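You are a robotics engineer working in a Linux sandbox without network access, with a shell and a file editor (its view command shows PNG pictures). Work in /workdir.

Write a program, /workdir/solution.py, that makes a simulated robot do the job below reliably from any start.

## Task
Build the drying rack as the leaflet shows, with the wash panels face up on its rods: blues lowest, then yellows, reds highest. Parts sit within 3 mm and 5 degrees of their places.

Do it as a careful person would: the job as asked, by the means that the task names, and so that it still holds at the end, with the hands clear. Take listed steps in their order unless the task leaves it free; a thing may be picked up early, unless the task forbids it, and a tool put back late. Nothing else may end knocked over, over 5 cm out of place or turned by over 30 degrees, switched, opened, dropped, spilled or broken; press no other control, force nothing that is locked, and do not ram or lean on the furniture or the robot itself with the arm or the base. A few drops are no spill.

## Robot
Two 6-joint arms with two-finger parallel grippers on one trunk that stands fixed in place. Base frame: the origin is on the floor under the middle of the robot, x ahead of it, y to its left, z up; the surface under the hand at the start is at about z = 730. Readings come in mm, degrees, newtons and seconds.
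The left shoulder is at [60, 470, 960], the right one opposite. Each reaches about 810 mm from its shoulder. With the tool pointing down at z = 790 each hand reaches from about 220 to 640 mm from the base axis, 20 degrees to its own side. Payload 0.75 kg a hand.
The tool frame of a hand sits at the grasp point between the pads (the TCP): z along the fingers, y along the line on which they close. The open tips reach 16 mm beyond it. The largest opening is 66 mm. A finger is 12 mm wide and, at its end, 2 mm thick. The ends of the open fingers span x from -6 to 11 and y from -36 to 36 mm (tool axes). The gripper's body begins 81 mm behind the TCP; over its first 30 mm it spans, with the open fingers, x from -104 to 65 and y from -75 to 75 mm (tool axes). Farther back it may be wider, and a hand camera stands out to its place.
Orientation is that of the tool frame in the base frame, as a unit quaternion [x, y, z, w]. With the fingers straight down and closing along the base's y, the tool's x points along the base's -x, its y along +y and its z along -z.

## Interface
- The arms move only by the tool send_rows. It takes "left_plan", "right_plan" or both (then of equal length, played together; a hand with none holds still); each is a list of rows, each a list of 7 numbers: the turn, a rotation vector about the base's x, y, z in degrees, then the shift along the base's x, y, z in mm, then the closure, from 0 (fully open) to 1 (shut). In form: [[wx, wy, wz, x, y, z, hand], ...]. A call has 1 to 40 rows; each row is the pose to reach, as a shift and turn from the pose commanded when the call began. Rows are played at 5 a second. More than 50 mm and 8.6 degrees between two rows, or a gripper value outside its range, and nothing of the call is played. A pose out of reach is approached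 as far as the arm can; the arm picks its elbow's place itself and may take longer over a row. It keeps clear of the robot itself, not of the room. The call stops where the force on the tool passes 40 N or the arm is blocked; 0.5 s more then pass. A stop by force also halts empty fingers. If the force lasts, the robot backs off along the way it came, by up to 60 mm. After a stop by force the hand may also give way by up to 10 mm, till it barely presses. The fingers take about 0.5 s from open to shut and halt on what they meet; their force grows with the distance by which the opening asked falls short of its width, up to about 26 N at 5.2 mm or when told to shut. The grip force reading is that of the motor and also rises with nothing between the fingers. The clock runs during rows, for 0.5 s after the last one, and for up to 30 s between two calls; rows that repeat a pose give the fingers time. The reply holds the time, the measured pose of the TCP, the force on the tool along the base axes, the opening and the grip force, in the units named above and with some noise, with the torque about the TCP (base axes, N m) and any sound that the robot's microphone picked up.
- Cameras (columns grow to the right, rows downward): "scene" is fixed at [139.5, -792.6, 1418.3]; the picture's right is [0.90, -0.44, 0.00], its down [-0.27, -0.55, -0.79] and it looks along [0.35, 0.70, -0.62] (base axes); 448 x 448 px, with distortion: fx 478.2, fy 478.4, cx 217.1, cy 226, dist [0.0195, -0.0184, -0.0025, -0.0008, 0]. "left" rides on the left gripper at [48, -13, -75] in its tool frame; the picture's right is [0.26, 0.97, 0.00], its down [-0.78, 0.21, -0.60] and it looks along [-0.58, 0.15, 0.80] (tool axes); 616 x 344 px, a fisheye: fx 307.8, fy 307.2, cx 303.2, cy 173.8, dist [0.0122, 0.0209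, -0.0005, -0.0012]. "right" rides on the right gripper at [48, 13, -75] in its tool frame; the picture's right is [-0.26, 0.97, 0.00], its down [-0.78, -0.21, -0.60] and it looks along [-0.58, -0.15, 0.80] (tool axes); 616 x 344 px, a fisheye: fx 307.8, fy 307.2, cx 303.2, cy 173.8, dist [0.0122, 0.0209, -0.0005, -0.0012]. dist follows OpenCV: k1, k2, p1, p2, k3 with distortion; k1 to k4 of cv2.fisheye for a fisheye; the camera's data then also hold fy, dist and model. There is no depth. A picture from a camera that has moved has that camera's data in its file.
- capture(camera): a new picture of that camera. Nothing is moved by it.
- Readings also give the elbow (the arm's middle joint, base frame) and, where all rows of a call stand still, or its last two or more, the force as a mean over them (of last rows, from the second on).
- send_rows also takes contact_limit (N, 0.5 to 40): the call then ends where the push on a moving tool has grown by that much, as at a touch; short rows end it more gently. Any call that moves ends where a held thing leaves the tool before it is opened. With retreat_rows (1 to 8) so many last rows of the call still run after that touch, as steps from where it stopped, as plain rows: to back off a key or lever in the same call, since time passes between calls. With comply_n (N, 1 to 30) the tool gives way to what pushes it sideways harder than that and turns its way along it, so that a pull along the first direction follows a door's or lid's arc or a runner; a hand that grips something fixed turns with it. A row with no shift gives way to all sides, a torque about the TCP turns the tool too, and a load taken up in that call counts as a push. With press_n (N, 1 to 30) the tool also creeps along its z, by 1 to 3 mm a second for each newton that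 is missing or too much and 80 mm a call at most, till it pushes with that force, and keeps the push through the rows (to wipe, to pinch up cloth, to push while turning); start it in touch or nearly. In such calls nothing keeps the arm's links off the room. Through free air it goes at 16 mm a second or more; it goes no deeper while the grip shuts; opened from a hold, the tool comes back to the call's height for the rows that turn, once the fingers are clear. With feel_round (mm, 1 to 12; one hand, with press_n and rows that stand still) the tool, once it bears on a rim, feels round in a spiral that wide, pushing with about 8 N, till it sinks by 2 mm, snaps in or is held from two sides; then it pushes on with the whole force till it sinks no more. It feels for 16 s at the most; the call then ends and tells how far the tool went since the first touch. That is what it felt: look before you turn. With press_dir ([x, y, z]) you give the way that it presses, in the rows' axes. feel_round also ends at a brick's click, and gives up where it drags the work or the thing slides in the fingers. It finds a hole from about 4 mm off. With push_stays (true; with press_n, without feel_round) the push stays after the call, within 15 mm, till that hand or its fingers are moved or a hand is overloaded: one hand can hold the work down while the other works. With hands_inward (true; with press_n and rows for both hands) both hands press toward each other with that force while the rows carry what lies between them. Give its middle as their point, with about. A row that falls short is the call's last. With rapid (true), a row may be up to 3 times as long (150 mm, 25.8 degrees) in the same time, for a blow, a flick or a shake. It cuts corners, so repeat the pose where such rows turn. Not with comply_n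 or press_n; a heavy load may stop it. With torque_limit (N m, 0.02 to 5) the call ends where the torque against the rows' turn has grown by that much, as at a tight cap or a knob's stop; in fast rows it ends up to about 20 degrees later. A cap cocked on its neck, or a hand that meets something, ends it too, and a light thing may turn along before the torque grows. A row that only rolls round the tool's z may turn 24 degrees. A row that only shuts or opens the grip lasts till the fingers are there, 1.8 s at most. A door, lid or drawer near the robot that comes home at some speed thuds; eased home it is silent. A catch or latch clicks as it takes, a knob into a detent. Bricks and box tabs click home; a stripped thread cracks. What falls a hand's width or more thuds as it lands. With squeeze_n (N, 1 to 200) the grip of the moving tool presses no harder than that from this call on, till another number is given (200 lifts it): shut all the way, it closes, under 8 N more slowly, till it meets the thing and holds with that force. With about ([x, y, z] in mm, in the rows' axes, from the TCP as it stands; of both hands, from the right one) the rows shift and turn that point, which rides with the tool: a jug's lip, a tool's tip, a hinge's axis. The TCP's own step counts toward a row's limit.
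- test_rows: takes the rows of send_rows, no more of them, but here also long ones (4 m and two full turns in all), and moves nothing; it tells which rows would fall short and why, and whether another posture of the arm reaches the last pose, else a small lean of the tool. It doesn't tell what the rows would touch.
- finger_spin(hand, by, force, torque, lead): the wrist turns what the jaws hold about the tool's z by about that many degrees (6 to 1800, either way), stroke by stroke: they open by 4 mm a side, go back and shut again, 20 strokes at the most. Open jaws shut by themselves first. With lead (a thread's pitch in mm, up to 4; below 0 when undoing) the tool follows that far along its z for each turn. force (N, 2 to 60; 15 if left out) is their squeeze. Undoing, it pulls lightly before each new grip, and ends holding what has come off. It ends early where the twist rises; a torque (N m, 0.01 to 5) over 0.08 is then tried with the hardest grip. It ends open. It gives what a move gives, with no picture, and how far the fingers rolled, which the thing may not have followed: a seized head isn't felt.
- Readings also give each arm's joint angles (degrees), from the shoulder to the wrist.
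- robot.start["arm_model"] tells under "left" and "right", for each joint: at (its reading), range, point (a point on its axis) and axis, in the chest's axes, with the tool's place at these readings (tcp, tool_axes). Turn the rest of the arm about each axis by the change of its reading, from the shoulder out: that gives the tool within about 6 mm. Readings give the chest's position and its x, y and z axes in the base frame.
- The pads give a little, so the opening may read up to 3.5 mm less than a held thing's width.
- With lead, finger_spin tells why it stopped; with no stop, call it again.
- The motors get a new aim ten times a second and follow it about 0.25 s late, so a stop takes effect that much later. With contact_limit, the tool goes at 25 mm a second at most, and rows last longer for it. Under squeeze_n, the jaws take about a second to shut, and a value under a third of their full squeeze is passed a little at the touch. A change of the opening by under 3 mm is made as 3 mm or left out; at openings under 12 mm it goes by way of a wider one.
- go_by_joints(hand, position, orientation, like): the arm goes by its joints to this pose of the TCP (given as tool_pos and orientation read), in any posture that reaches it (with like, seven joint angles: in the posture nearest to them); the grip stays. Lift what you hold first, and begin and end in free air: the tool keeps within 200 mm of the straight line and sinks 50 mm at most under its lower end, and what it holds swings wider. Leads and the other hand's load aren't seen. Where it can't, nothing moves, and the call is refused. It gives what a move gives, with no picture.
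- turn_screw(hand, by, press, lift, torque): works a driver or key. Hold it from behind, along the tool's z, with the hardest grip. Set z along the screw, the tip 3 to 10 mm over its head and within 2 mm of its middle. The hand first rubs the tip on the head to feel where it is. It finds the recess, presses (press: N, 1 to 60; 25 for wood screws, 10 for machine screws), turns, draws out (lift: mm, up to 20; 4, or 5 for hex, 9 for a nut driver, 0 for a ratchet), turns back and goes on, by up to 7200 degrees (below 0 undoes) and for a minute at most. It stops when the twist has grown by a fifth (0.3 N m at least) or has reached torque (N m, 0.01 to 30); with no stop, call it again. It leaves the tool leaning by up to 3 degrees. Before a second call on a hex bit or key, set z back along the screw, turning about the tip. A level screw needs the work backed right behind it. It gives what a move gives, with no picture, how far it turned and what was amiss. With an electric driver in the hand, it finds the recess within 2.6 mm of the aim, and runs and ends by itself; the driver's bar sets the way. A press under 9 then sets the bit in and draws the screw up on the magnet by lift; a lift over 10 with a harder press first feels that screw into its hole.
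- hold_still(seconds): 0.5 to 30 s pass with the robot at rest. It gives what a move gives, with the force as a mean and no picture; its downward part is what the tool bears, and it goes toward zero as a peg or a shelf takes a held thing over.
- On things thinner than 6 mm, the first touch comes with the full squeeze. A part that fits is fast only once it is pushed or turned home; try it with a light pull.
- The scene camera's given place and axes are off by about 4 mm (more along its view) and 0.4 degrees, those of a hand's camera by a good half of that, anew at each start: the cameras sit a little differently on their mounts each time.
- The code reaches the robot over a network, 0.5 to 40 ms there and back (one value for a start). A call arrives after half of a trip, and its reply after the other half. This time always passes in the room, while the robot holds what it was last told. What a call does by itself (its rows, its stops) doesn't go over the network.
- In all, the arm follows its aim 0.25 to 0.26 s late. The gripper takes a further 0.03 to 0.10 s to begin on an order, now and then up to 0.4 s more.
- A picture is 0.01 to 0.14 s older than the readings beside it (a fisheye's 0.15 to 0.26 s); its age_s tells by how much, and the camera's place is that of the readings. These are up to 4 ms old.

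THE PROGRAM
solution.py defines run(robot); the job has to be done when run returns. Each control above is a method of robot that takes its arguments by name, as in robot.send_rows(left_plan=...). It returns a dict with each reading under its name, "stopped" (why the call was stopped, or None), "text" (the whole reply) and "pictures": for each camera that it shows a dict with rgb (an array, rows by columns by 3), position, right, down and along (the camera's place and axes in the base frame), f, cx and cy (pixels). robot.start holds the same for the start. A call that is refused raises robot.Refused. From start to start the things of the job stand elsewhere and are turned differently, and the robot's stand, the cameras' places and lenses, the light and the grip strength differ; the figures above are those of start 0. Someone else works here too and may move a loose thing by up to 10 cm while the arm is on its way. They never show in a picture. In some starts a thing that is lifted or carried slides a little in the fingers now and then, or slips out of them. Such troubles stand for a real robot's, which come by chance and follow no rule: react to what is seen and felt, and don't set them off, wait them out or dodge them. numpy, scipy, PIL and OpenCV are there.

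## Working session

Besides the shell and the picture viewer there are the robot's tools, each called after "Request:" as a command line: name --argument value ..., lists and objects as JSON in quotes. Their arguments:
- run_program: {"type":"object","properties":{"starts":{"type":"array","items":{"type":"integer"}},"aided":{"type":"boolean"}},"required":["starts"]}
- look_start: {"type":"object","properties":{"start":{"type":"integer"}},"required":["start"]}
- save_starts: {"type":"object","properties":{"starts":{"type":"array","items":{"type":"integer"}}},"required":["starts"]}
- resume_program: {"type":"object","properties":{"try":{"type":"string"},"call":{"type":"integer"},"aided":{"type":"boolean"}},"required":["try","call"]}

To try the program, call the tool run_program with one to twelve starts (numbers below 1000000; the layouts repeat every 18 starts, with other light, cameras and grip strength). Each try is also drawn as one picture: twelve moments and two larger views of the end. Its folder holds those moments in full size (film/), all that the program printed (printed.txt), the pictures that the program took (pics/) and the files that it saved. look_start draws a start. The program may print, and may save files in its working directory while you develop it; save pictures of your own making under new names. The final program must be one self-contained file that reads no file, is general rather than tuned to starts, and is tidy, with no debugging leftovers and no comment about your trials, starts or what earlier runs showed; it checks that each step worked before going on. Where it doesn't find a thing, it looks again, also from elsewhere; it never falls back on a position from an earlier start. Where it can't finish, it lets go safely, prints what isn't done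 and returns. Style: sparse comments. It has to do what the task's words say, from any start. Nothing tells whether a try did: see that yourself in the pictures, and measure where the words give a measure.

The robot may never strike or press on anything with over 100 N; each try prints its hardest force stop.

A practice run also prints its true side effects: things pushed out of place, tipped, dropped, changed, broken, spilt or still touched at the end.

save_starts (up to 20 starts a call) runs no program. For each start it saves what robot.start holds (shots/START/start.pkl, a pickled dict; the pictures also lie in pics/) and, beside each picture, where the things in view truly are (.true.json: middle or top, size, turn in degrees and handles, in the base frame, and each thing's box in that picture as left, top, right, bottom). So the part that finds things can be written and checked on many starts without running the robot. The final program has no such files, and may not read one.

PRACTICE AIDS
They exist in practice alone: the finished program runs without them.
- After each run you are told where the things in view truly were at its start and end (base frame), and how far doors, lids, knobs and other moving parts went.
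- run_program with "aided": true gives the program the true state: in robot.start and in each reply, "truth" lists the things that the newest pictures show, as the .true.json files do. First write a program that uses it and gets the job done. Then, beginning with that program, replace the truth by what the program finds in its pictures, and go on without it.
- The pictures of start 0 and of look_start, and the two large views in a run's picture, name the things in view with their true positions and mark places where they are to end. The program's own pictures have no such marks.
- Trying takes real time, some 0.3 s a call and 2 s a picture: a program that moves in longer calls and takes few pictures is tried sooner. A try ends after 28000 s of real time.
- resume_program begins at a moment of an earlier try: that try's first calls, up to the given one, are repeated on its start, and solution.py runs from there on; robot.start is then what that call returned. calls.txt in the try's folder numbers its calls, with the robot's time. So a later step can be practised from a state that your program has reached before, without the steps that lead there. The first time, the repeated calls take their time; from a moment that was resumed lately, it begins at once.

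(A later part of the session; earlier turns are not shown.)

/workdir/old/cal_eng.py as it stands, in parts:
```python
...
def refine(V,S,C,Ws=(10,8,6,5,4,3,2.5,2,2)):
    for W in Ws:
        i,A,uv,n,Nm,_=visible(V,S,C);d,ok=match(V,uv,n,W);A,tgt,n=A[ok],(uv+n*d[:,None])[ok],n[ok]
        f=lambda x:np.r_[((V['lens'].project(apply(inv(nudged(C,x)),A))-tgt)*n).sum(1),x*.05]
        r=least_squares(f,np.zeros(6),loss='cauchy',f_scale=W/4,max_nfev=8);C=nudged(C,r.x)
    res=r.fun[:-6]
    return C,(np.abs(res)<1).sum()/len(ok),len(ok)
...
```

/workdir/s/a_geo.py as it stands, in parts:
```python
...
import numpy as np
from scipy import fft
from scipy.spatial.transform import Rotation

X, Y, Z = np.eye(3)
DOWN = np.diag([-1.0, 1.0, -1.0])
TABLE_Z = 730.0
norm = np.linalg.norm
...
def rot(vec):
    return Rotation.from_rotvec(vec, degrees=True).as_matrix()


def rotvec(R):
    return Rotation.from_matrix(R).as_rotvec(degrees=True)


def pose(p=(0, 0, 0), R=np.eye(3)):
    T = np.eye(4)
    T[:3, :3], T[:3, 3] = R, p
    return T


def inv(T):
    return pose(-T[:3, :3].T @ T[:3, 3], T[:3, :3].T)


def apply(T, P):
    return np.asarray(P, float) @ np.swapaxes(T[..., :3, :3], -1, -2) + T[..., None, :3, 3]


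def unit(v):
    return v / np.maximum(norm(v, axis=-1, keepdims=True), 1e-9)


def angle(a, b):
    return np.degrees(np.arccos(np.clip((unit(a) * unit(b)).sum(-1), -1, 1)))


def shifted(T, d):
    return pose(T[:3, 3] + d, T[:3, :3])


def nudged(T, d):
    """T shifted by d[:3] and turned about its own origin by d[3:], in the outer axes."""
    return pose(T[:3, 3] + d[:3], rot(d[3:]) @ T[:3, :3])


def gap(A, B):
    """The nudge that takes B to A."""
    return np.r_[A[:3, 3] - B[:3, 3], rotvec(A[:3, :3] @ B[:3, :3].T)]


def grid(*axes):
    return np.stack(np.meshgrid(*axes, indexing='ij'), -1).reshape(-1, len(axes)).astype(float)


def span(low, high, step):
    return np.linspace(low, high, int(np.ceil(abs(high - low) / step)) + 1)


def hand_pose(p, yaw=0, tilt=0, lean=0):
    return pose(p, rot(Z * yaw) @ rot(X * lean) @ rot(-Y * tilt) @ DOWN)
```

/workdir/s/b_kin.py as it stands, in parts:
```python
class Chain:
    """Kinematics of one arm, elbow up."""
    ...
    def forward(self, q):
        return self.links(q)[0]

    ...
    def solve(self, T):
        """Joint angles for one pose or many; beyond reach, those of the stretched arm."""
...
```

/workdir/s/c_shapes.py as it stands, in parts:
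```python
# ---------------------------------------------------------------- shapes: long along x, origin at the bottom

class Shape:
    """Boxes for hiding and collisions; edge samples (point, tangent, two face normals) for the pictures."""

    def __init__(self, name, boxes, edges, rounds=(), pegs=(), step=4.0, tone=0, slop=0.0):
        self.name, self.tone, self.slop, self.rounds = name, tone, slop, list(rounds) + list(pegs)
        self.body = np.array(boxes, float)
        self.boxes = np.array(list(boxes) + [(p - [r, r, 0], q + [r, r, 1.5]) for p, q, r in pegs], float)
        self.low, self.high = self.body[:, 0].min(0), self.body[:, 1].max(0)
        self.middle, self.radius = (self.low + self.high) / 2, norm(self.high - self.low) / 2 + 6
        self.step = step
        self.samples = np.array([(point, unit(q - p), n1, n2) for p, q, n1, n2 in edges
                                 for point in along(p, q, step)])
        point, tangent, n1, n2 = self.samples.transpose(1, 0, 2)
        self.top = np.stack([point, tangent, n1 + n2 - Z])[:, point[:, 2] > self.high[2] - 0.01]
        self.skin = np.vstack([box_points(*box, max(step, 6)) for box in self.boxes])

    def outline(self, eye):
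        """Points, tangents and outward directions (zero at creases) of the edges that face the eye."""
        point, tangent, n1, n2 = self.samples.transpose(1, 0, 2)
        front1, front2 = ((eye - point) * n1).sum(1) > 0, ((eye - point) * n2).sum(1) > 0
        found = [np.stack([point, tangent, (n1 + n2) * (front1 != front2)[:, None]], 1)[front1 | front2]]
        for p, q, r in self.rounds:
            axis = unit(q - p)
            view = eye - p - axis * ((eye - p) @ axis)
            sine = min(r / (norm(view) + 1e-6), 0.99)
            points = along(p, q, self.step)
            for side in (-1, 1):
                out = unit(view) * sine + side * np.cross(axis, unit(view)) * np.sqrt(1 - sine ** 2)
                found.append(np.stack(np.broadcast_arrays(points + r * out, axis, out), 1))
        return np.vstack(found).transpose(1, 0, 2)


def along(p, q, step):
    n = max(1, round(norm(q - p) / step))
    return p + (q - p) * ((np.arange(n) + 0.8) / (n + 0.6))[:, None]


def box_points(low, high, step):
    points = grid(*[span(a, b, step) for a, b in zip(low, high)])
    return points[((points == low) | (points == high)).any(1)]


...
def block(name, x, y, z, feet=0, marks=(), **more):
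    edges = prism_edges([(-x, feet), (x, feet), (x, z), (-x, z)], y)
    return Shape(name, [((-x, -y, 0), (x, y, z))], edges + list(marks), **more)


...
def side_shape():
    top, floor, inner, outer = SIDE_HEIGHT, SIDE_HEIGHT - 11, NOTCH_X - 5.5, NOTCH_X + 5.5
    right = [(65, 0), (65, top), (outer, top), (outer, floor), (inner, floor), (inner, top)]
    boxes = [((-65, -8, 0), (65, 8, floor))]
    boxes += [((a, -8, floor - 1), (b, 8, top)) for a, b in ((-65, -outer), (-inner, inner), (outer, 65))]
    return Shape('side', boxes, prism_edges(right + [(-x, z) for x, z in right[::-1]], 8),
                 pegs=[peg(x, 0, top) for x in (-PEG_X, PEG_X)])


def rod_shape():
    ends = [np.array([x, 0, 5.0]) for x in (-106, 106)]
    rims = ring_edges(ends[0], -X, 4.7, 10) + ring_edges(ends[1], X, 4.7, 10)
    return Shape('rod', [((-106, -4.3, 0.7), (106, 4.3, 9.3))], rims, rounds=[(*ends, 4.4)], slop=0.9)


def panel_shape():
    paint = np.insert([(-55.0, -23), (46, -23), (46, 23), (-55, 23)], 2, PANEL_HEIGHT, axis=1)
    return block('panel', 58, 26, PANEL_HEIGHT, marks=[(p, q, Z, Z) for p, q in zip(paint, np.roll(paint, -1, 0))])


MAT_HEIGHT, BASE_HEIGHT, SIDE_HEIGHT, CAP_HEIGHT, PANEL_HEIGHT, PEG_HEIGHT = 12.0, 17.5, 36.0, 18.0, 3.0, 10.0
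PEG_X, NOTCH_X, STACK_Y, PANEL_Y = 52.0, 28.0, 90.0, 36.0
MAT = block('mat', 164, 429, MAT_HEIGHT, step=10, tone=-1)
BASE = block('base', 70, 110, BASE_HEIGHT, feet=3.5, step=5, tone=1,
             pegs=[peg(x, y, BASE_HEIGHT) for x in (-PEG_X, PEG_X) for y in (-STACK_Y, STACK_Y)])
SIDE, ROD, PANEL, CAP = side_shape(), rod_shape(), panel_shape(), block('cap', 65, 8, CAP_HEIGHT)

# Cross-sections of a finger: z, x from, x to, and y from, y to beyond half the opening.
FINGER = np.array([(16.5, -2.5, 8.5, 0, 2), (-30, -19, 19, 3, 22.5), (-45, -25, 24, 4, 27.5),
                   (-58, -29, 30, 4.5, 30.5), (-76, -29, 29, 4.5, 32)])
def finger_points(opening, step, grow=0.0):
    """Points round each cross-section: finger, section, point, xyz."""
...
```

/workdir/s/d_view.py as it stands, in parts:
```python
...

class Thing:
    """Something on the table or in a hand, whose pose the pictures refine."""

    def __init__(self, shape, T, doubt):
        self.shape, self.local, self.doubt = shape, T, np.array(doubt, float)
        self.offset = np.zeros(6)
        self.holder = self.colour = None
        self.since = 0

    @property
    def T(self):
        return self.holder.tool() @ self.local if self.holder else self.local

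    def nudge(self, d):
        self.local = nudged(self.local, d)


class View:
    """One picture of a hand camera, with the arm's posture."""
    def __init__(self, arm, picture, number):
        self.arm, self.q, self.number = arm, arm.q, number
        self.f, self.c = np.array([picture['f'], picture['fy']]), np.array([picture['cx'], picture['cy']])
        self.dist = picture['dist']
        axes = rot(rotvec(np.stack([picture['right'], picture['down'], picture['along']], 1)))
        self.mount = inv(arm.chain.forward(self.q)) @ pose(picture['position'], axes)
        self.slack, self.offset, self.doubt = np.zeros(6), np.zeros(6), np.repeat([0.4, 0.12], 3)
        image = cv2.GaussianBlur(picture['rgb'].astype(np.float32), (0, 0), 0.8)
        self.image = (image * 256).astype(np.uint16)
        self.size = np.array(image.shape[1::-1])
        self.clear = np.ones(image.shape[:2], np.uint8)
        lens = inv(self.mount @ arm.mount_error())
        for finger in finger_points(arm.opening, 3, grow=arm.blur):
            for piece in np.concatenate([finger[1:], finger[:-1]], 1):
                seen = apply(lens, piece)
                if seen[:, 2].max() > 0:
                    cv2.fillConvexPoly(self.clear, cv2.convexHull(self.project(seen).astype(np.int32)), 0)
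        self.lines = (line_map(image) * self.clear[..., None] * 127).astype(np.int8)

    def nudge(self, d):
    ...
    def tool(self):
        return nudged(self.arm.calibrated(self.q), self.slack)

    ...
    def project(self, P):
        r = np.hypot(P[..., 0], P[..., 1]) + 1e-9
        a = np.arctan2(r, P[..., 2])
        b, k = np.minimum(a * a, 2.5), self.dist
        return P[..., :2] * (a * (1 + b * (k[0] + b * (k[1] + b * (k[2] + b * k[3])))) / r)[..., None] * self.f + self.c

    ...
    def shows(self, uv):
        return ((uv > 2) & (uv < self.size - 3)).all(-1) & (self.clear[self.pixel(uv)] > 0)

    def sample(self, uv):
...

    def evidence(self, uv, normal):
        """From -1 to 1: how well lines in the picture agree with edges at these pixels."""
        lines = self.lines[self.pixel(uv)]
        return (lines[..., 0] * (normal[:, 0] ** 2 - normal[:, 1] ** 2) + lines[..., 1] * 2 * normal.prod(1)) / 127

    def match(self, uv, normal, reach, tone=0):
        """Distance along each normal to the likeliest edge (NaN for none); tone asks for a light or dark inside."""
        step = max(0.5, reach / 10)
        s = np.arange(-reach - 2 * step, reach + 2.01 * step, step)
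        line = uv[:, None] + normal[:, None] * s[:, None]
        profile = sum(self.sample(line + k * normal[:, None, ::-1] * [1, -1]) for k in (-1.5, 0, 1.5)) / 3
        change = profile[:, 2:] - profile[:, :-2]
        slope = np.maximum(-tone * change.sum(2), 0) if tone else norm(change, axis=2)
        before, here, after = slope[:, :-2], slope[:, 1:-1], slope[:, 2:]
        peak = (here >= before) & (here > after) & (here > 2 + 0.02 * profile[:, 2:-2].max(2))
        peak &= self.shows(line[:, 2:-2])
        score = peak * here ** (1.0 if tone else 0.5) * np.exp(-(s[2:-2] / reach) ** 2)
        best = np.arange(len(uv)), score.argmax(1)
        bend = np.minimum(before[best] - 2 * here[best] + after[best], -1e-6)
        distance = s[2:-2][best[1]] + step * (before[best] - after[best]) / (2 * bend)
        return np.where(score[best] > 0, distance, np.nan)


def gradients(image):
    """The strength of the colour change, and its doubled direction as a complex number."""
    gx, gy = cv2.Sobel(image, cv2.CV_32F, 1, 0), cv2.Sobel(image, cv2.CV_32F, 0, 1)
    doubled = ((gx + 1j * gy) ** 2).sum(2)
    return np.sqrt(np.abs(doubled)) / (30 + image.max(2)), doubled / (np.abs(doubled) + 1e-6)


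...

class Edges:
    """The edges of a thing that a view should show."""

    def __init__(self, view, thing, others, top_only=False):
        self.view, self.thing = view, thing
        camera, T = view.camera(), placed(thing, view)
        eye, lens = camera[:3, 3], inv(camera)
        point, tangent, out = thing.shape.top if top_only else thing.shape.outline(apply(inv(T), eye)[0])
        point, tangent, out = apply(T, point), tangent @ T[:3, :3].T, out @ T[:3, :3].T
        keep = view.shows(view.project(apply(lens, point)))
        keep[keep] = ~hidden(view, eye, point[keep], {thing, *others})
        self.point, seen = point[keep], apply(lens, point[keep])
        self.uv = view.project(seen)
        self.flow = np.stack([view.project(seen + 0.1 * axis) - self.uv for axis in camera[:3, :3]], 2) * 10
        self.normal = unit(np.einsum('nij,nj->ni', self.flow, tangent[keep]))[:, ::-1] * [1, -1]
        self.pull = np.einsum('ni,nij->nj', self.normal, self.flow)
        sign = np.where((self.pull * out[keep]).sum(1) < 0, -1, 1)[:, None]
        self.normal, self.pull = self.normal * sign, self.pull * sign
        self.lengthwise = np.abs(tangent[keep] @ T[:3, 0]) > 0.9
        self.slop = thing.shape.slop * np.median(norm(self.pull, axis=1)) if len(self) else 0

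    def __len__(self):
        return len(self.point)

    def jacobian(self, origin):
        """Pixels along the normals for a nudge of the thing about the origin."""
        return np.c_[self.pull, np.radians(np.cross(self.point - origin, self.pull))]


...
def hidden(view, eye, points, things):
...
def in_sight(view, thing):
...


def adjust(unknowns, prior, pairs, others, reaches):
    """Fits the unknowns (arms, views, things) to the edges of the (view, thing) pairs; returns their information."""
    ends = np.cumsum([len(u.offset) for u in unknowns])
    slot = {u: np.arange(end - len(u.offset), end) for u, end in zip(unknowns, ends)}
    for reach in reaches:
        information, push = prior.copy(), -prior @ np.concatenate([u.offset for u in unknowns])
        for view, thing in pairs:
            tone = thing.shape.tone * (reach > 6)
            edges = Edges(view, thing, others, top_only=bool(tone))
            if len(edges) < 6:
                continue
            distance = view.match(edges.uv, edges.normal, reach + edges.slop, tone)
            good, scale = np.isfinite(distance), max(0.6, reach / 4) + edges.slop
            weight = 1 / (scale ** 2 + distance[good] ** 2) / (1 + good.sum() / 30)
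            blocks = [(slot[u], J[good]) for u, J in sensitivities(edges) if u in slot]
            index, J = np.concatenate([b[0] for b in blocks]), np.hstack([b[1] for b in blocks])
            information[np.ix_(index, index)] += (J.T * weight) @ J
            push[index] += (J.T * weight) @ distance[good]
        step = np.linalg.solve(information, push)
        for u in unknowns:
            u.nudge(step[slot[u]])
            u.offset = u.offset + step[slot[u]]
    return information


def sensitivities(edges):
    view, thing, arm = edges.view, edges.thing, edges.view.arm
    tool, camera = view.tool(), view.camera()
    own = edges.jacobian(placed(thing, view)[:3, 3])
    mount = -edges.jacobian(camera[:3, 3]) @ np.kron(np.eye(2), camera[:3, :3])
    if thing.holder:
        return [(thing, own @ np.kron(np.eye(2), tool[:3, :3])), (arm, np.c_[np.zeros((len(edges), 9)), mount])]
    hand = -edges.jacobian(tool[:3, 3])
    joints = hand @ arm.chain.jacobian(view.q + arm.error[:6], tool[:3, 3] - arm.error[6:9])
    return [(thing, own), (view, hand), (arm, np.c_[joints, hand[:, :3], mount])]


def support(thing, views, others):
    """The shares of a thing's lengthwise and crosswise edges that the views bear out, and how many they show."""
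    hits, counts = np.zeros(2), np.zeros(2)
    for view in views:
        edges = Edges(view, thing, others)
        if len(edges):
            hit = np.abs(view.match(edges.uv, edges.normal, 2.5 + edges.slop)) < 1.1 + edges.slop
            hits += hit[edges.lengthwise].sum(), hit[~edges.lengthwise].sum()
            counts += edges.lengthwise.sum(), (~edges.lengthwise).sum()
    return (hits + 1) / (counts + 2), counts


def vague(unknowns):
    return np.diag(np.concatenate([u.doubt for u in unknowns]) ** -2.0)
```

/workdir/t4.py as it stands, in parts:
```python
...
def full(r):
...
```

```bash
cd /workdir && python - <<'E'
import re
def sub(f,a,b,n=1):
    s=open(f).read();assert a in s,(f,a);open(f,'w').write(s.replace(a,b) if n==0 else s.replace(a,b,n))
sub('s/a_geo.py','from scipy import fft\n','from scipy import fft\nfrom scipy.optimize import linear_sum_assignment\n')
sub('s/a_geo.py','def gap(A, B):','''def raised(T, height):
    return shifted(T, Z * height)


def gap(A, B):''')
sub('s/a_geo.py','''    return pose(T[:3, 3] + d, T[:3, :3])
''','''    T = T.copy()
    T[..., :3, 3] += d
    return T
''')
sub('s/a_geo.py','def hand_pose(','''def wrapped(degrees):
    return (degrees + 180) % 360 - 180


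def hand_pose(''')
f='s/c_shapes.py'
sub(f,'long along x, origin at the bottom','long along x, origin at the bottom (a rod: on its axis)')
sub(f,'def __init__(self, name, boxes, edges, rounds=(), pegs=(), step=4.0, tone=0, slop=0.0):\n        self.name, self.tone, self.slop, self.rounds = name, tone, slop, list(rounds) + list(pegs)',
 'def __init__(self, name, boxes, edges=(), rounds=(), pegs=(), step=4.0, tone=0, slop=0.0):\n        self.name, self.tone, self.slop, self.rounds = name, tone, slop, list(rounds) + list(pegs)')
sub(f,"for point in along(p, q, step)])","for point in along(p, q, step)]).reshape(-1, 4, 3)")
sub(f,"        self.skin = np.vstack([box_points(*box, max(step, 6)) for box in self.boxes])\n","        self.corners = np.array([grid(*box.T) for box in self.boxes])\n")
sub(f,'    def outline(self, eye):','''    @functools.cached_property
    def skin(self):
        return np.vstack([box_points(*box, 9) for box in self.boxes])

    def outline(self, eye):''')
sub(f,"np.array([x, 0, 5.0]) for x in (-106, 106)","X * x for x in (-106, 106)")
sub(f,"[((-106, -4.3, 0.7), (106, 4.3, 9.3))]","[((-106, -4.3, -4.3), (106, 4.3, 4.3))]")
sub(f,"[(-55.0, -23), (46, -23), (46, 23), (-55, 23)]","[(-54.5, -22.4), (45.5, -22.4), (45.5, 22.4), (-54.5, 22.4)]")
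sub(f,"feet=3.5","feet=2")
sub(f,"SIDE_HEIGHT - 11, NOTCH_X","SIDE_HEIGHT - NOTCH_DEPTH, NOTCH_X")
sub(f,"PEG_X, NOTCH_X, STACK_Y, PANEL_Y = 52.0, 28.0, 90.0, 36.0","PEG_X, NOTCH_X, NOTCH_DEPTH, ROD_RADIUS, STACK_Y, PANEL_Y = 52.0, 28.0, 11.0, 5.0, 90.0, 36.0\nMAT_Z = TABLE_Z + MAT_HEIGHT")
sub(f,"\n# Cross-sections of a finger","""FOOT = block('foot', 210, 15, 0.1)
LEAFLET = Shape('leaflet', [((-225, 0.4 * z - 30, 0), (225, 240, z)) for z in range(20, 300, 20)])
# What rods and panels first lie on, and how high it holds them.
STANDS = {ROD: (Shape('cradles', [((x - 7, -11, -11), (x + 7, 11, 0)) for x in (-80, 80)]), 6.5),
          PANEL: (Shape('bars', [((x - 5, -28, -10), (x + 5, 28, 0)) for x in (-38, 38)]), 10.0)}

# Cross-sections of a finger""")
s=open(f).read()
s+='''

@functools.lru_cache(None)
def hand_points(opening):
    fingers = finger_points(opening, 8).reshape(-1, 3)
    fingers = fingers[np.unique(np.round(fingers / [7, 5, 1]), axis=0, return_index=True)[1]]
    tips = grid([-2.5, 3, 8.5], np.outer([-1, 1], [opening / 2, opening / 2 + 2]).ravel(), [TIP[2]])
    return np.vstack([tips, fingers, HAND_SKIN])


TIP = np.array([3, 0, 16.5])
HAND = np.array([((-30, -76, -110), (30, 76, -72)), ((40, -25, -93), (66, 25, -69)),
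                 ((-112, -22, -150), (-40, 22, -89)), ((-45, -45, -230), (45, 45, -110))], float)
HAND_SKIN = np.vstack([box_points(*box, step) for box, step in zip(HAND, (15, 13, 20, 30))])
'''
open(f,'w').write(s)
f='s/d_view.py'
sub(f,'''    """Something on the table or in a hand, whose pose the pictures refine."""

    def __init__(self, shape, T, doubt):''','''    """Something on the table, on the base or in a hand, whose pose the pictures refine."""

    def __init__(self, shape, T, doubt=LEVEL):''')
sub(f,'''class Thing:''','''# Doubt about a pose, along and about x, y and z.
LEVEL, FREE = (3, 3, 0.05, 0.05, 0.05, 3), (4, 4, 3, 3, 3, 3)


class Thing:''')
sub(f,'''        return self.holder.tool() @ self.local if self.holder else self.local
''','''        return self.holder.T @ self.local if self.holder else self.local

    @property
    def middle(self):
        return apply(self.T, self.shape.middle)[0]

    def set(self, T, holder=None):
        self.local, self.holder, self.offset = inv(holder.T) @ T if holder else T, holder, np.zeros(6)
''')
sub(f,'''    if thing.holder:
        return [(thing, own @ np.kron(np.eye(2), tool[:3, :3])), (arm, np.c_[np.zeros((len(edges), 9)), mount])]
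    hand = -edges.jacobian(tool[:3, 3])
    joints = hand @ arm.chain.jacobian(view.q + arm.error[:6], tool[:3, 3] - arm.error[6:9])
    return [(thing, own), (view, hand), (arm, np.c_[joints, hand[:, :3], mount])]
''','''    if thing.holder is arm:
        return [(thing, own @ np.kron(np.eye(2), tool[:3, :3]))]
    hand = -edges.jacobian(tool[:3, 3])
    joints = hand @ arm.chain.jacobian(view.q + arm.error[:6], tool[:3, 3] - arm.error[6:9])
    mount = -edges.jacobian(camera[:3, 3]) @ np.kron(np.eye(2), camera[:3, :3])
    blocks = [(view, hand), (arm, np.c_[joints, hand[:, :3], mount])]
    if thing.holder:
        below = thing.holder.T
        return blocks + [(thing, own @ np.kron(np.eye(2), below[:3, :3])), (thing.holder, edges.jacobian(below[:3, 3]))]
    return blocks + [(thing, own)]
''')
sub(f,"    mount = -edges.jacobian(camera[:3, 3]) @ np.kron(np.eye(2), camera[:3, :3])\n    if thing.holder is arm","    if thing.holder is arm")
sub(f,'''def adjust(unknowns, prior, pairs, others, reaches):
    """Fits the unknowns (arms, views, things) to the edges of the (view, thing) pairs; returns their information."""
''','''def adjust(unknowns, views, things, others, reaches):
    """Fits the unknowns (arms, views, things) to the things' edges in the views, with a narrowing reach in pixels."""
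    pairs = [(view, thing) for view in views for thing in things if in_sight(view, thing)]
    prior = np.diag(np.concatenate([u.doubt for u in unknowns]) ** -2.0)
''')
sub(f,"            if len(edges) < 6:\n                continue\n","            blocks = [(slot[u], J) for u, J in sensitivities(edges) if u in slot] if len(edges) > 5 else []\n            if not blocks:\n                continue\n")
sub(f,"            blocks = [(slot[u], J[good]) for u, J in sensitivities(edges) if u in slot]\n","")
sub(f,"np.hstack([b[1] for b in blocks])","np.hstack([b[1][good] for b in blocks])")
sub(f,"    return information\n","")
sub(f,'''

def vague(unknowns):
    return np.diag(np.concatenate([u.doubt for u in unknowns]) ** -2.0)
''','')
sub(f,"self.shape, self.local, self.doubt = shape, T, np.array(doubt, float)","self.shape, self.local, self.doubt = shape, T, doubt")
sub(f,'''    for view in views:
        edges = Edges(view, thing, others)
        if len(edges):''','''    for edges in (Edges(view, thing, others) for view in views if in_sight(view, thing)):
        if len(edges):''')
sub(f,"np.abs(view.match(edges.uv, edges.normal, 2.5","np.abs(edges.view.match(edges.uv, edges.normal, 2.5")
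s=open(f).read()
a=s.index('    def evidence(');b=s.index('    def match(');s=s[:a]+s[b:]
s=s.replace("        self.lines = (line_map(image) * self.clear[..., None] * 127).astype(np.int8)\n","")
a=s.index('def gradients(');b=s.index('class Edges');s=s[:a]+s[b:]
open(f,'w').write(s)
E
cat > s/e_find.py <<'E'
# ---------------------------------------------------------------- finding things

AREA = np.array([(150.0, -660.0), (860.0, 740.0)])
UPRIGHT, LYING = np.eye(3), rot(X * 90)
# How a top looks from above: weight of its edges, then brightness + j saturation inside and around it.
LOOKS = {BASE: (0.2, 1 - 2j, -1 - 2j), MAT: (1, -1j, 1j), FOOT: (0.3, 0.5 - 3j, 3j), PANEL: (1, 0.5j, 0),
         SIDE: (1, 0.3 + 0.3j, -0.3), CAP: (1, -0.3 + 0.6j, 0), ROD: (1, 0.6 - 0.6j, -0.6)}


def line_map(image):
    """Thin lines as complex numbers of their doubled direction, about equally strong whatever their contrast."""
    doubled = -((cv2.Sobel(image, cv2.CV_32F, 1, 0) - 1j * cv2.Sobel(image, cv2.CV_32F, 0, 1)) ** 2).sum(2)
    strength = np.sqrt(np.abs(doubled)) / (30 + image.max(2))
    ridge = np.maximum(strength - cv2.GaussianBlur(strength, (0, 0), 1.5), 0)
    lines = doubled / (np.abs(doubled) + 1e-6) * ridge ** 2 / (ridge ** 2 + 0.15 ** 2)
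    return cv2.GaussianBlur(lines.real, (0, 0), 0.8) + 1j * cv2.GaussianBlur(lines.imag, (0, 0), 0.8)


def top_view(views, height, cell, known):
    """Lines and colours of all views, laid over each other on one level, without the known things."""
    xs, ys = (np.arange(low, high, cell) for low, high in AREA.T)
    total = np.zeros((3, len(xs), len(ys)), np.complex64)
    for view in views:
        camera = view.camera()
        drop = camera[2, 3] - height
        i, j = (slice(*np.searchsorted(axis, at + max(1.6 * drop, 300) * np.array([-1, 1])))
                for axis, at in zip((xs, ys), camera[:2, 3]))
        points = np.stack(np.broadcast_arrays(xs[i, None], ys[j], height), -1)
        if min(points.shape) < 3 or drop < 30:
            continue
        seen = apply(inv(camera), points)
        uv = view.project(seen)
        shown = view.shows(uv)
        shown[shown] = ~hidden(view, camera[:3, 3], points[shown] * 1.05 - camera[:3, 3] * 0.05, known)
        weight = cv2.erode(shown.astype(np.float32), None) * drop ** 2 * 4e4 / (seen * seen).sum(-1) ** 2
        patch = view.sample(uv)
        bright = patch.max(2) + 1
        colour = bright / 255 - 0.5 + 1j * (0.7 - patch.min(2) / bright)
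        total[:, i, j] += weight * np.stack([line_map(patch), colour, np.ones_like(colour)])
    return total[:2] / (total[2].real + 0.08)


def pattern(shape, R, top, cell):
    """Points and weights of the top of a shape that rests turned by R."""
    point, tangent, out = (a @ R.T for a in shape.outline(R.T @ (Z * 1e5 + [1, 1, 0])))
    keep = (np.abs(point[:, 2] - top) < 1) & (np.abs(tangent[:, 2]) < 0.1)
    point, tangent, out = point[keep, :2], tangent[keep] @ [1, 1j, 0], unit(out[keep, :2])
    rim = out.any(1)
    edge, inner, outer = LOOKS[shape]
    inset = {BASE: 20, PANEL: 8}.get(shape, 2 * cell)
    bands = np.vstack([point[rim] - inset * out[rim], point[rim] + inset * out[rim]])
    return ((point @ [1, 1j], -edge * tangent ** 2 / len(point)),
            (bands @ [1, 1j], np.repeat([inner, outer], rim.sum()) / rim.sum()))


def proposals(shape, R, floor, views, count, cell=2.0, known=()):
    """The likeliest level poses of a shape turned by R and resting at that height, best first, with their scores."""
    heights = shape.body.reshape(-1, 3) @ R[2] if shape is not ROD else np.array([-ROD_RADIUS, 0])
    maps = top_view(views, floor + np.ptp(heights), cell, known)
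    size = [fft.next_fast_len(n + 30) for n in maps.shape[1:]]
    spectra, patterns = fft.fft2(maps, size), pattern(shape, R, heights.max(), cell)
    best, best_yaw = np.full(size, -9, np.float32), np.zeros(size, np.float32)
    whole = 180 if R is UPRIGHT and shape is not PANEL else 360
    for yaw in np.arange(-90, whole - 90, min(3, 100 * cell / shape.radius)):
        turn, kernels = np.exp(1j * np.radians(yaw)), np.zeros_like(spectra)
        for kernel, (points, weights), factor in zip(kernels, patterns, (turn ** 2, 1)):
            cells = np.round(points * turn / cell)
            np.add.at(kernel, (cells.real.astype(int) % size[0], cells.imag.astype(int) % size[1]), weights * factor)
        score = fft.ifft2((spectra * fft.fft2(kernels).conj()).sum(0)).real
        best_yaw[score > best] = yaw
        best = np.maximum(best, score)
    peaks = np.argwhere(best == cv2.dilate(best, np.ones((9, 9))))
    peaks = peaks[np.argsort(-best[tuple(peaks.T)])[:count]]
    return [(best[i, j], pose((*AREA[0] + [i * cell, j * cell], floor - heights.min()), rot(Z * best_yaw[i, j]) @ R))
            for i, j in peaks]


def fit(thing, starts, doubt, views, others, reaches=(6, 4, 3, 2)):
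    """Fits a thing from each of the starts (in its holder's frame) and keeps the best, the first at a tie."""
    results = []
    for start in starts:
        thing.local, thing.offset, thing.doubt = start, np.zeros(6), doubt
        adjust([thing], views, [thing], others, reaches)
        shares = support(thing, views, others)[0]
        results.append((shares.mean() + 0.04 * (not results), thing.local, shares))
    _, thing.local, shares = max(results, key=lambda result: result[0])
    thing.offset = np.zeros(6)
    return shares


def tilts(T, shape):
    """Starts for a thing that may lean on something."""
    centre = pose(shape.middle)
    return [raised(T @ centre @ pose(R=rot([roll, pitch, 0])) @ inv(centre), dz)
            for roll, pitch, dz in [(0, 0, 0), (0, 0, 6), (0, 0, -6), (13, 0, 0), (-13, 0, 0), (0, 6, 0), (0, -6, 0)]]


def paint_hue(panel, views, others):
    """The hue of a panel's wash, from its least bleached pictures."""
    points, colours = apply(panel.T, grid(span(-45, 35, 10), span(-15, 15, 10), [PANEL_HEIGHT])), []
    for view in views:
        if in_sight(view, panel):
            camera = view.camera()
            uv = view.project(apply(inv(camera), points))
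            colours += list(view.sample(uv[None])[0][view.shows(uv) & ~hidden(view, camera[:3, 3], points, others)])
    colours = np.array(sorted(colours, key=sum) or [np.zeros(3)])
    return cv2.cvtColor(colours[:len(colours) // 2 + 1].mean(0, dtype=np.float32)[None, None], cv2.COLOR_RGB2HSV)[0, 0, 0]


E
cat > s/f_arm.py <<'E'
# ---------------------------------------------------------------- the arms

WIDE = 66.0
LAG = np.array([0.25, 0.55, 0.45, 0.15, 0.2, 0.15])
SWING = np.array([1.0, 2.5, 2.0, 1.2, 1.2, 1.2])


class Halted(Exception):
    """A move was stopped before its end."""


class Arm:
    """One arm. All poses are true ones: the readings as corrected by the pictures."""

    def __init__(self, robot, name, side):
        self.robot, self.name, self.side = robot, name, side
        self.chain = Chain(robot.start['arm_model'][name], robot.start['chest position'])
        # Errors of the six joints, of the shoulder's place and of the camera's mount.
        self.error, self.offset = np.zeros(15), np.zeros(15)
        self.doubt = np.repeat([1, 2.5, 4, 2, 0.25], [3, 3, 2, 4, 3])
        self.slack, self.bias, self.way = np.zeros(6), np.zeros(6), np.zeros(6)
        self.blur, self.asked, self.load = 3.0, WIDE, None
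        self.note(robot.start)
        self.goal, self.aim = self.q, self.chain.forward(self.q)

    def note(self, reply):
        R = Rotation.from_quat(reply[self.name + '_orientation']).as_matrix()
        self.q = self.chain.solve(pose(reply[self.name + '_tool_pos'], R))
        self.opening = reply[self.name + '_opening']

    def nudge(self, d):
        self.error = self.error + d

    def calibrated(self, q):
        return shifted(self.chain.forward(q + self.error[:6]), self.error[6:9])

    def mount_error(self):
        return pose(self.error[9:12], rot(self.error[12:]))

    def pose_at(self, q):
        return nudged(self.calibrated(q), self.slack)

    @property
    def T(self):
        return self.pose_at(self.q)

    @property
    def meant(self):
        return self.pose_at(self.goal)

    def joints(self, T):
        T = shifted(T, -self.slack[:3] - self.error[6:9])
        T[..., :3, :3] = rot(-self.slack[3:]) @ T[..., :3, :3]
        return self.chain.solve(T) - self.error[:6]

    def strain(self, T):
        """The cost of holding the tool at these poses; infinite out of reach."""
        q, stretch = self.joints(T), norm(self.chain.wrist(shifted(T, -self.error[6:9])), axis=-1)
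        room = np.minimum(q - self.chain.range[:, 0], self.chain.range[:, 1] - q).min(-1)
        fine = (room > 3) & (stretch < self.chain.reach - 8) & (stretch > 230) & (q[..., 4] > 12)
        cost = (np.maximum(stretch - 540, 0) / 32) ** 2 + (angle(T[..., :3, 2], -Z) / 25) ** 2
        return np.where(fine, cost + np.abs(q[..., 5] / 130) ** 3 + (q[..., 3] / 90) ** 2, np.inf)

    def within_reach(self, T):
        wrist = self.chain.wrist(shifted(T, -self.error[6:9]))
        spare = np.sqrt((self.chain.reach - 10) ** 2 - wrist[2] ** 2) - norm(wrist[:2])
        return shifted(T, unit(wrist * [1, 1, 0]) * min(spare, 0))

    def line(self, A, B, step):
        d = gap(B, A)
        count = int(max(norm(d[:3]), 5 * norm(d[3:])) / step) + 1
        return [self.joints(nudged(A, d * (k + 1) / count)) for k in range(count)]

    def arc(self, a, b, step):
        coarse = [self.chain.forward(q) for q in np.linspace(a, b, 7)]
        d = np.array([gap(A, B) for A, B in zip(coarse, coarse[1:])])
        length = 6 * max(norm(d[:, :3], axis=1).max(), 5 * norm(d[:, 3:], axis=1).max())
        return list(np.linspace(a, b, int(max(length, 4 * np.abs(b - a).max()) / step) + 2)[1:])

    def play(self, path, **options):
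        """Goes through the joint targets, leading each joint by its friction."""
        for start in range(0, len(path), 40):
            rows, origin = [], self.aim
            for q in path[start:start + 40]:
                self.way = np.where(np.abs(q - self.goal) > 0.01, np.sign(q - self.goal), self.way)
                self.goal, self.aim = q, nudged(self.chain.forward(q + LAG * self.way), self.bias)
                rows.append([*np.roll(gap(self.aim, origin), 3).tolist(), 1 - self.asked / WIDE])
            reply = self.robot.send_rows(**{self.name + '_plan': rows}, **options)
            self.note(reply)
            if reply['stopped']:
                self.goal, self.way, self.aim = self.q, np.zeros(6), nudged(self.chain.forward(self.q), self.bias)
                raise Halted(reply['stopped'])

    def learn(self):
        """After a move through free air: leads the next ones by what this one missed, and returns that."""
        miss = gap(self.meant, self.T)
        self.bias = np.clip(self.bias + miss, -20, 20)
        return miss

    def slide(self, T, step):
        self.play(self.line(self.meant, T, step) + [self.joints(T)])

    def settle(self, T, tolerance):
        """Comes down to a pose from above with every joint sliding, until it rests within the tolerance."""
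        q = self.joints(T)
        travel = q - self.joints(raised(T, 15))
        start = q - np.where(travel < -0.01, -1, 1) * np.maximum(np.abs(travel), SWING)
        for attempt in range(6):
            self.play(self.arc(self.goal, start, 15) + list(np.linspace(start, q, 6)) + [q])
            miss = self.learn()
            log('  settle', miss)  # dev
            if max(norm(miss[:3]), 1.2 * norm(miss[3:])) < tolerance * (1 + attempt / 5):
                break

    def grip(self, opening, rows=3, **options):
        self.asked = float(np.clip(opening, 0, WIDE))
        self.play([self.goal] * rows, **options)


E
cat > s/g_plan.py <<'E'
# ---------------------------------------------------------------- planning

class Terrain:
    """The height of all that stands on the table, grown by a row of margins."""
    CELL = 2.0
    # Margin beside and above things, and the cost of breaking it. The last is the one for travel.
    MARGINS = np.array([(0, 0, np.inf), (3, 0, 12), (5, 2.5, 3), (10, 5, 1), (20, 18, 0.2)])

    def __init__(self, things):
        height = np.full(((AREA[1] - AREA[0]) / self.CELL).astype(int), TABLE_Z, np.float32)
        boxes = [corners for thing in things for corners in apply(thing.T, thing.shape.corners)]
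        for corners in sorted(boxes, key=lambda corners: corners[:, 2].max()):
            cells = np.round(((corners[:, :2] - AREA[0]) / self.CELL - 0.5) * 16).astype(np.int32)
            cv2.fillConvexPoly(height, cv2.convexHull(cells[:, ::-1].copy()), corners[:, 2].max(), shift=4)
        discs = [cv2.getStructuringElement(cv2.MORPH_ELLIPSE, (2 * int(r / self.CELL) + 1,) * 2) for r in self.MARGINS[:, 0]]
        self.maps = np.dstack([cv2.dilate(height, disc) + np.float32(lift) for disc, lift in zip(discs, self.MARGINS[:, 1])])

    def under(self, points):
        cells = np.clip((points[..., :2] - AREA[0]) / self.CELL, 0, np.array(self.maps.shape[:2]) - 1).astype(np.intp)
        return self.maps[cells[..., 0], cells[..., 1]]

    def room(self, T, points):
        """How far the points clear each margin, for each pose."""
        found = [np.zeros((0, len(self.MARGINS)))]
        for start in range(0, len(T), 200):
            at = apply(T[start:start + 200], points)
            found.append((at[..., 2:] - self.under(at)).min(1))
        return np.vstack(found)

    def cost(self, T, points):
        return np.where(self.room(T, points) < 0, self.MARGINS[:, 2], 0).max(1)


class Grasp:
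    """A pose of the tool in a part's frame, with the finger tips `bite` past the point of contact."""

    def __init__(self, R, contact, bite, width, opening, cost, seats=True):
        self.pose = pose(contact, R) @ pose(Z * bite - TIP)
        self.width, self.opening, self.cost, self.seats = width, opening, cost, seats


@functools.cache
def grasps(shape):
    """Across the thickness, with an offset and a tilt; a side also by its middle tooth, which lets it be stood up."""
    # Width, height of the contact, offsets, and openings and bites with their costs.
    width, z, offsets, openings, bites = {
        SIDE: (16, 27, (0, 14, 45), {38: 0, 26: 1.5}, {9: 0}),
        CAP: (16, 11, (0, 20, 40), {38: 0, 26: 1.5}, {7: 0}),
        ROD: (10, 0, (0, 25, 50), {28: 0}, {6.5: 0, 3: 3}),
        PANEL: (52, 1.5, (0, 14), {WIDE: 0, 60: 2}, {6.5: 0, 1.4: 5})}[shape]
    found = [Grasp(rot(Y * tilt) @ DOWN, (x, 0, z), bite, width, opening, (x / 25) ** 2 + openings[opening] + bites[bite])
             for x, tilt, opening, bite in itertools.product({*offsets, *np.negative(offsets)}, (0, 12, -12, 22, -22, -32, -42),
                                                             openings, bites)]
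    if shape is PANEL:
        found += [Grasp(rot(Z * 180) @ DOWN, (0, 0, z), bite, width, WIDE, 1 + bites[bite]) for bite in bites]
    if shape is SIDE:
        found += [Grasp(rot(X * roll) @ rot(Z * 90) @ DOWN, (0, 0, 31.5), 4, 45, 50, 7, seats=False)
                  for roll in (0, 25, -25, 38, -38, 45, -45, 52, -52)]
    return [grasp for grasp in found if not inside(apply(inv(grasp.pose), shape.skin), HAND, 6).any()]


def inside(points, boxes, margin):
    return ((points[:, None] > boxes[:, 0] - margin) & (points[:, None] < boxes[:, 1] + margin)).all(2).any(1)


@functools.cache
def symmetries(shape):
    yaws, rolls = (0,) if shape is PANEL else (0, 180), (0, 12, -12, 24, -24) if shape is ROD else (0,)
    return np.array([pose(R=rot(Z * yaw) @ rot(X * roll)) for yaw in yaws for roll in rolls])


def awkwardness(arm, T, opening, terrain):
    """The cost of these tool poses, and of coming straight down to them."""
    cost = np.maximum(arm.strain(T), arm.strain(raised(T, 30)))
    fine = cost < 20
    cost[fine] += terrain.cost(T[fine], hand_points(opening))
    return np.where(fine, cost, np.inf)


class Plan:
    """The cheapest ways to bring a part of some shape to its goal: at once, or by way of berths and the other hand."""

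    def __init__(self, arms, shape, goal, berths, terrain):
        self.shape, self.terrain = shape, terrain
        self.holds = list(itertools.product(arms, grasps(shape)))
        self.places = np.array([goal] + [T for T, _ in berths])
        self.own = np.array([grasp.cost + 4 for _, grasp in self.holds])
        costs = self.costs(self.places, terrain).min(1)
        costs[0, [not grasp.seats for _, grasp in self.holds]] = np.inf
        self.onward = costs[0]
        for _ in range(2):
            self.remaining = (costs + self.own + self.onward).min(1) + [0, *(penalty for _, penalty in berths)]
            self.remaining[0] = 0
            self.onward = (costs + self.remaining[:, None]).min(0)

    def costs(self, poses, terrain):
        """By pose, symmetry and hold."""
        alike = poses[:, None] @ symmetries(self.shape)
        return np.stack([awkwardness(arm, alike @ grasp.pose, grasp.opening, terrain) for arm, grasp in self.holds], -1)

    def pick(self, T, terrain, avoid):
        """The cost of the whole way for a part at T, and the arm, the grasp and the symmetry to begin with."""
        total = self.costs(T[None], terrain)[0] + self.own + self.onward + [avoid.count(hold) * 4 for hold in self.holds]
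        s, h = np.unravel_index(total.argmin(), total.shape)
        return total[s, h], *self.holds[h], symmetries(self.shape)[s]

    def put(self, arm, grasp, in_hand, terrain):
        """Where a part that lies thus in the hand goes next, and whether that is the goal."""
        alike = self.places[:, None] @ symmetries(self.shape)
        total = awkwardness(arm, alike @ inv(in_hand), grasp.opening, terrain) + self.remaining[:, None]
        total[0] += 0 if grasp.seats else np.inf
        p, s = np.unravel_index(total.argmin(), total.shape)
        return (alike[p, s] if np.isfinite(total[p, s]) else None), p == 0


E
python - <<'E'
s=open('/workdir/s/f_arm.py').read()
E
wc -l s/*.py
```

```text
   84 s/a_geo.py
   48 s/b_kin.py
  134 s/c_shapes.py
  208 s/d_view.py
  109 s/e_find.py
  119 s/f_arm.py
  115 s/g_plan.py
  817 total
```

```bash
cd /workdir && cat > s/h_table.py <<'E'
# ---------------------------------------------------------------- what is where

PARTS = {PANEL: 6, SIDE: 6, CAP: 2, ROD: 6}
HUES = {'ultramarine': 238, 'phthalo': 196, 'gamboge': 43, 'lemon': 58, 'scarlet': 4, 'rose': 340}
# How a part may rest: its turn, and the height that it rests at.
RESTS = {PANEL: [(UPRIGHT, MAT_Z + STANDS[PANEL][1]), (UPRIGHT, MAT_Z), (UPRIGHT, TABLE_Z)],
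         ROD: [(UPRIGHT, MAT_Z + STANDS[ROD][1]), (UPRIGHT, MAT_Z), (UPRIGHT, TABLE_Z)],
         SIDE: [(UPRIGHT, MAT_Z), (UPRIGHT, TABLE_Z), (LYING, TABLE_Z), (LYING, MAT_Z)],
         CAP: [(UPRIGHT, MAT_Z), (UPRIGHT, TABLE_Z)]}


class Table:
    """The things on the table, as the hand cameras have shown them."""

    def __init__(self, arms):
        self.arms, self.things, self.fixtures, self.stands = arms, [], [], []
        self.mat = self.base = None
        self.pictures = 0

    def picture(self, arm):
        self.pictures += 1
        return View(arm, arm.robot.capture(camera=arm.name)['pictures'][arm.name], self.pictures)

    def parts(self, shape):
        return [thing for thing in self.things if thing.shape is shape]

    def terrain(self, without=None):
        return Terrain([thing for thing in self.things + self.fixtures
                        if thing is not without and thing.holder not in self.arms])

    def calibrate(self, views):
        """Finds the base and the mat, and with them the errors of both arms."""
        for _, T in proposals(BASE, UPRIGHT, MAT_Z, views, 3, 5):
            for arm in self.arms:
                arm.error, arm.offset = np.zeros(15), np.zeros(15)
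            base = Thing(BASE, T, (30, 30, 0.05, 0.05, 0.05, 10))
            adjust(self.arms + [base], views, [base], [], (45, 35, 25, 18, 12, 8))
            mat = Thing(MAT, proposals(MAT, UPRIGHT, TABLE_Z, views, 1, 5)[0][1], (30, 30, 0.05, 0.02, 0.02, 5))
            adjust(self.arms + [base, mat], views, [base, mat], [base], (20, 15, 12, 8, 8, 5, 4, 3, 3, 2, 2))
            shares = [support(thing, views, [base])[0].mean() for thing in (base, mat)]
            log('calibrate', 100 * np.array(shares))  # dev
            if min(shares) > 0.55:
                self.mat, self.base, self.things = mat, base, [mat, base]
                return True
        return False

    def find_leaflet(self, views):
        T = proposals(FOOT, UPRIGHT, TABLE_Z, views, 1, 5, [self.base])[0][1]
        behind = np.sign((T[:3, 3] - self.base.middle) @ T[:3, 1])
        self.fixtures.append(Thing(LEAFLET, T @ pose(R=rot(Z * (90 - 90 * behind)))))

    def refine(self, views):
        for thing in self.things:
            thing.offset = np.zeros(6)
        adjust(self.arms + self.things + views, views, self.things, self.things, (4, 3, 2, 2))

    def name_panels(self, views):
        panels = [panel for panel in self.parts(PANEL) if panel.colour is None]
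        names = [name for name in HUES if name not in [panel.colour for panel in self.parts(PANEL)]]
        hues = np.array([paint_hue(panel, views, self.things) for panel in panels])
        misfit = wrapped(hues[:, None] - np.array([HUES[name] for name in names])) ** 2
        for i, j in zip(*linear_sum_assignment(misfit)):
            panels[i].colour = names[j]
            log('panel', names[j], hues[i], panels[i].middle)  # dev

    def note_stands(self):
        for shape, (stand, height) in STANDS.items():
            for part in self.parts(shape):
                if abs(part.T[2, 3] - ROD_RADIUS * (shape is ROD) - MAT_Z - height) < 2:
                    self.fixtures.append(Thing(stand, part.T))
                    self.stands.append((shape, part.T))

    def overlaps(self, thing):
        points = apply(thing.T, thing.shape.skin)
        return any(inside(apply(inv(other.T), points), other.shape.body + [[1], [-1]], 0).mean() > 0.06
                   or norm(other.middle - thing.middle) < 8 for other in self.things[1:])

    def find(self, shape, views, rests, leaning):
        """Adds the missing parts of a shape that the views show; returns the likely places of others."""
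        wanted, found = PARTS[shape] - len(self.parts(shape)), []
        for R, floor in rests if wanted else []:
            for score, T in proposals(shape, R, floor, views, wanted + 2, known=self.things[1:]):
                thing = Thing(shape, T)
                thing.since = views[0].number
                if self.overlaps(thing):
                    continue
                starts = [T, T @ pose(R=rot(Z * 180))] if shape is PANEL else [T]
                shares = fit(thing, starts, LEVEL, views, self.things)
                if leaning and 0.3 < shares.mean() < 0.75:
                    level = thing.local
                    tilted = fit(thing, tilts(level, shape), FREE, views, self.things, (8, 6, 4, 3, 2, 2))
                    if tilted.mean() > shares.mean() + 0.1:
                        shares = tilted
                    else:
                        thing.local, thing.doubt = level, LEVEL
                found.append((belief(shape, shares, score), thing, shares, score))
        found.sort(key=lambda entry: -entry[0])
        doubtful = []
        for value, thing, shares, score in found:
            if not self.overlaps(thing):
                log('  found', shape.name, 100 * value, 100 * shares, 100 * score, thing.middle, rotvec(thing.T[:3, :3]), value > 1 and len(self.parts(shape)) < PARTS[shape])  # dev
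                if value > 1 and len(self.parts(shape)) < PARTS[shape]:
                    self.things.append(thing)
                else:
                    doubtful.append(thing.middle)
        return doubtful if len(self.parts(shape)) < PARTS[shape] else []

    def find_all(self, views):
        """The plain cases first, so that they no longer hide the hard ones."""
        for shape in PARTS:
            self.find(shape, views, RESTS[shape][:1], False)
        return [place for shape in PARTS for place in self.find(shape, views, RESTS[shape], True)[:2]]


def belief(shape, shares, score):
    """Over 1 where edges and colours leave no doubt that the thing is there."""
    if shape is ROD:
        return min(shares[0] / 0.7, shares[1] / 0.3, score / 0.62)
    return min(shares.min() / 0.55, shares.mean() / 0.66, score / 0.25)


E
python - <<'E'
s=open('/workdir/s/c_shapes.py').read()
s=s.replace("FOOT = block('foot', 210, 15, 0.1)","FOOT = block('foot', 210, 15, 0.1)")
open('/workdir/s/c_shapes.py','w').write(s)
E
cat > off.py <<'E'
# offline harness
import pickle,glob,time,sys,os,collections
import numpy as np
np.set_printoptions(precision=1,suppress=True,linewidth=220)
QUIET=False
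def log(*a):
    if not QUIET: print(*[('%.1f'%x if isinstance(x,(float,np.floating)) else x) for x in a])
for f in sorted(glob.glob('s/[a-y]_*.py')): exec(compile(open(f).read(),f,'exec'))
RUNS=[0,19,38,61,80,100,120,140,161]
class Rob: pass
def load(r,run='010'):
    st,LOG=pickle.load(open(f'runs/{run}_start{r}/log.pkl','rb'));rob=Rob();rob.start=st;arms={h:Arm(rob,h,s) for h,s in(('left',1),('right',-1))};views=[];truth={}
    for k,(h,pic,o,tr,cmd) in enumerate(LOG):
        arms[h].note(o);views.append(View(arms[h],pic,k+1))
        for t in tr: truth[(t['name'],tuple(np.round(np.array(t['centre'])/3)))]=t
    return list(arms.values()),views,list(truth.values())
def draw(view,things,scale=2,mask=False):
    im=cv2.resize((255*(view.image[:,:,::-1]/65280.)**.8).astype(np.uint8),None,fx=scale,fy=scale,interpolation=cv2.INTER_CUBIC)
    if mask:
        cs,_=cv2.findContours(view.clear,cv2.RETR_LIST,cv2.CHAIN_APPROX_NONE);cv2.drawContours(im,[((c+.5)*scale).astype(np.int32) for c in cs],-1,(255,0,255),1)
    for t in things:
        if not in_sight(view,t): continue
        e=Edges(view,t,things)
        if not len(e): continue
        d=view.match(e.uv,e.normal,2+e.slop)
        for u,ok in zip((e.uv+.5)*scale-.5,np.abs(d)<1+e.slop): cv2.circle(im,(int(round(u[0]*16)),int(round(u[1]*16))),16,(0,255,0) if ok else (0,0,255),-1,cv2.LINE_AA,4)
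    return im[::-1,::-1]
def tile(ims,cols,out='v/a.png'):
    ims=list(ims)+[ims[0]*0]*(-len(ims)%cols);cv2.imwrite(out,np.vstack([np.hstack(ims[i:i+cols]) for i in range(0,len(ims),cols)]))
E
cat > t8.py <<'E'
exec(open('off.py').read())
for r in map(int,sys.argv[1:]) if sys.argv[1:] else RUNS:
    t0=time.time();arms,views,truth=load(r);tb=Table(arms);L=[];log=lambda *a:L.append(a)
    tb.calibrate(views);tb.find_leaflet(views);d=tb.find_all(views);tb.refine(views);tb.name_panels(views);tb.note_stands()
    print(r,L[0][1],'leaflet',gap(inv(tb.base.T)@tb.fixtures[0].T,np.eye(4))[[0,1,5]],'%.0fs'%(time.time()-t0),len(tb.things),len(tb.stands),d)
    print('  ',' '.join('%s%s%d(%d/%d/%d)'%('*' if a[7] else '',a[1][0],a[2],*a[3],a[4]) for a in L if a[0]=='  found' and (a[2]>80 and not a[7] or a[7] and a[2]<120)))
    print('  ',[(a[1][:4],int(a[2])) for a in L if a[0]=='panel'])
    pickle.dump(([a.error for a in arms],[(t.shape.name,t.local,t.colour) for t in tb.things+tb.fixtures]),open(f'v/full{r}.pkl','wb'))
E
export OMP_NUM_THREADS=1; (python t8.py 0 19 38 61 > /tmp/a.txt 2>&1 &) ; python t8.py 80 100 120 140 161 > /tmp/b.txt 2>&1; cat /tmp/a.txt /tmp/b.txt
```

```text
0 [74.6 88.4] leaflet [-215.8 -221.6   89.9] 36s 22 11 []
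   *p117(74/80/46) p84(81/46/40) p83(59/51/33) *s114(72/78/56) *r118(83/73/97) *r110(77/75/88) *r102(71/76/84) r95(66/46/63) r84(59/50/66)
   [('gamb', 47), ('ultr', 240), ('phth', 195), ('scar', 6), ('rose', 341), ('lemo', 59)]
19 [84.  80.8] leaflet [-258.6 -371.5   90.4] 31s 21 11 [array([194.2, 159.6, 753.5]), array([188.6, 159.7, 731.5])]
   *p109(67/77/53) *p102(65/69/37) *s115(80/71/47) *s113(79/71/49) *r114(80/71/88) *r104(73/76/83) *r100(70/77/85) r84(59/36/59) *s106(75/64/33)
   [('phth', 191), ('scar', 5), ('lemo', 52), ('ultr', 242), ('rose', 337)]
38 [83.4 85.4] leaflet [ -23.4 -415.9 -179.5] 35s 22 12 []
   p87(86/48/45) *s113(75/74/48) *c118(79/76/60) *r118(83/74/95) *r115(80/67/96) *r114(79/76/87) *r113(79/75/104) r98(69/75/92) r97(68/81/101) r102(72/78/63) r102(76/78/63)
   [('ultr', 237), ('rose', 340), ('phth', 197), ('gamb', 44), ('lemo', 58), ('scar', 4)]
61 [83.6 90.4] leaflet [-215.5 -219.6   89.8] 12s 22 12 []
   *r109(76/77/92)
   [('ultr', 240), ('lemo', 61), ('phth', 194), ('gamb', 51), ('scar', 6), ('rose', 344)]
80 [85.  84.1] leaflet [-211.  -226.6   90.6] 35s 22 12 []
   p85(71/47/46) *r115(80/76/95) *r114(79/75/96) r86(60/53/61) r84(59/37/63) *p118(81/74/30)
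   [('phth', 193), ('scar', 6), ('ultr', 240), ('gamb', 54), ('lemo', 61), ('rose', 340)]
100 [87.4 93.8] leaflet [  90.2 -216.2  -91.9] 22s 22 12 []
   r87(61/61/64) r81(56/64/62)
   [('ultr', 238), ('gamb', 56), ('scar', 5), ('lemo', 60), ('phth', 196), ('rose', 337)]
120 [91.3 81.3] leaflet [-212.  -227.7   90.6] 22s 22 12 []
   *r113(79/71/89) *r107(75/71/80) *r105(73/62/87) r85(61/85/53)
   [('phth', 197), ('ultr', 237), ('gamb', 48), ('scar', 4), ('rose', 337), ('lemo', 64)]
140 [86.  87.1] leaflet [-211.5 -221.1   89.9] 23s 22 12 []
   p82(95/45/42) *r118(82/71/90) *r114(79/72/93) *r100(70/63/85)
   [('ultr', 238), ('rose', 341), ('gamb', 45), ('phth', 197), ('scar', 5), ('lemo', 60)]
161 [90.5 91.9] leaflet [-215.9 -219.8   89.6] 47s 22 12 []
   p92(77/50/49) *r114(80/73/83) *r113(79/75/85) *r107(75/82/88) *r100(70/67/80) r87(61/78/88) r86(60/53/63) r95(71/81/59)
   [('phth', 194), ('scar', 5), ('lemo', 54), ('gamb', 39), ('ultr', 240), ('rose', 346)]
```

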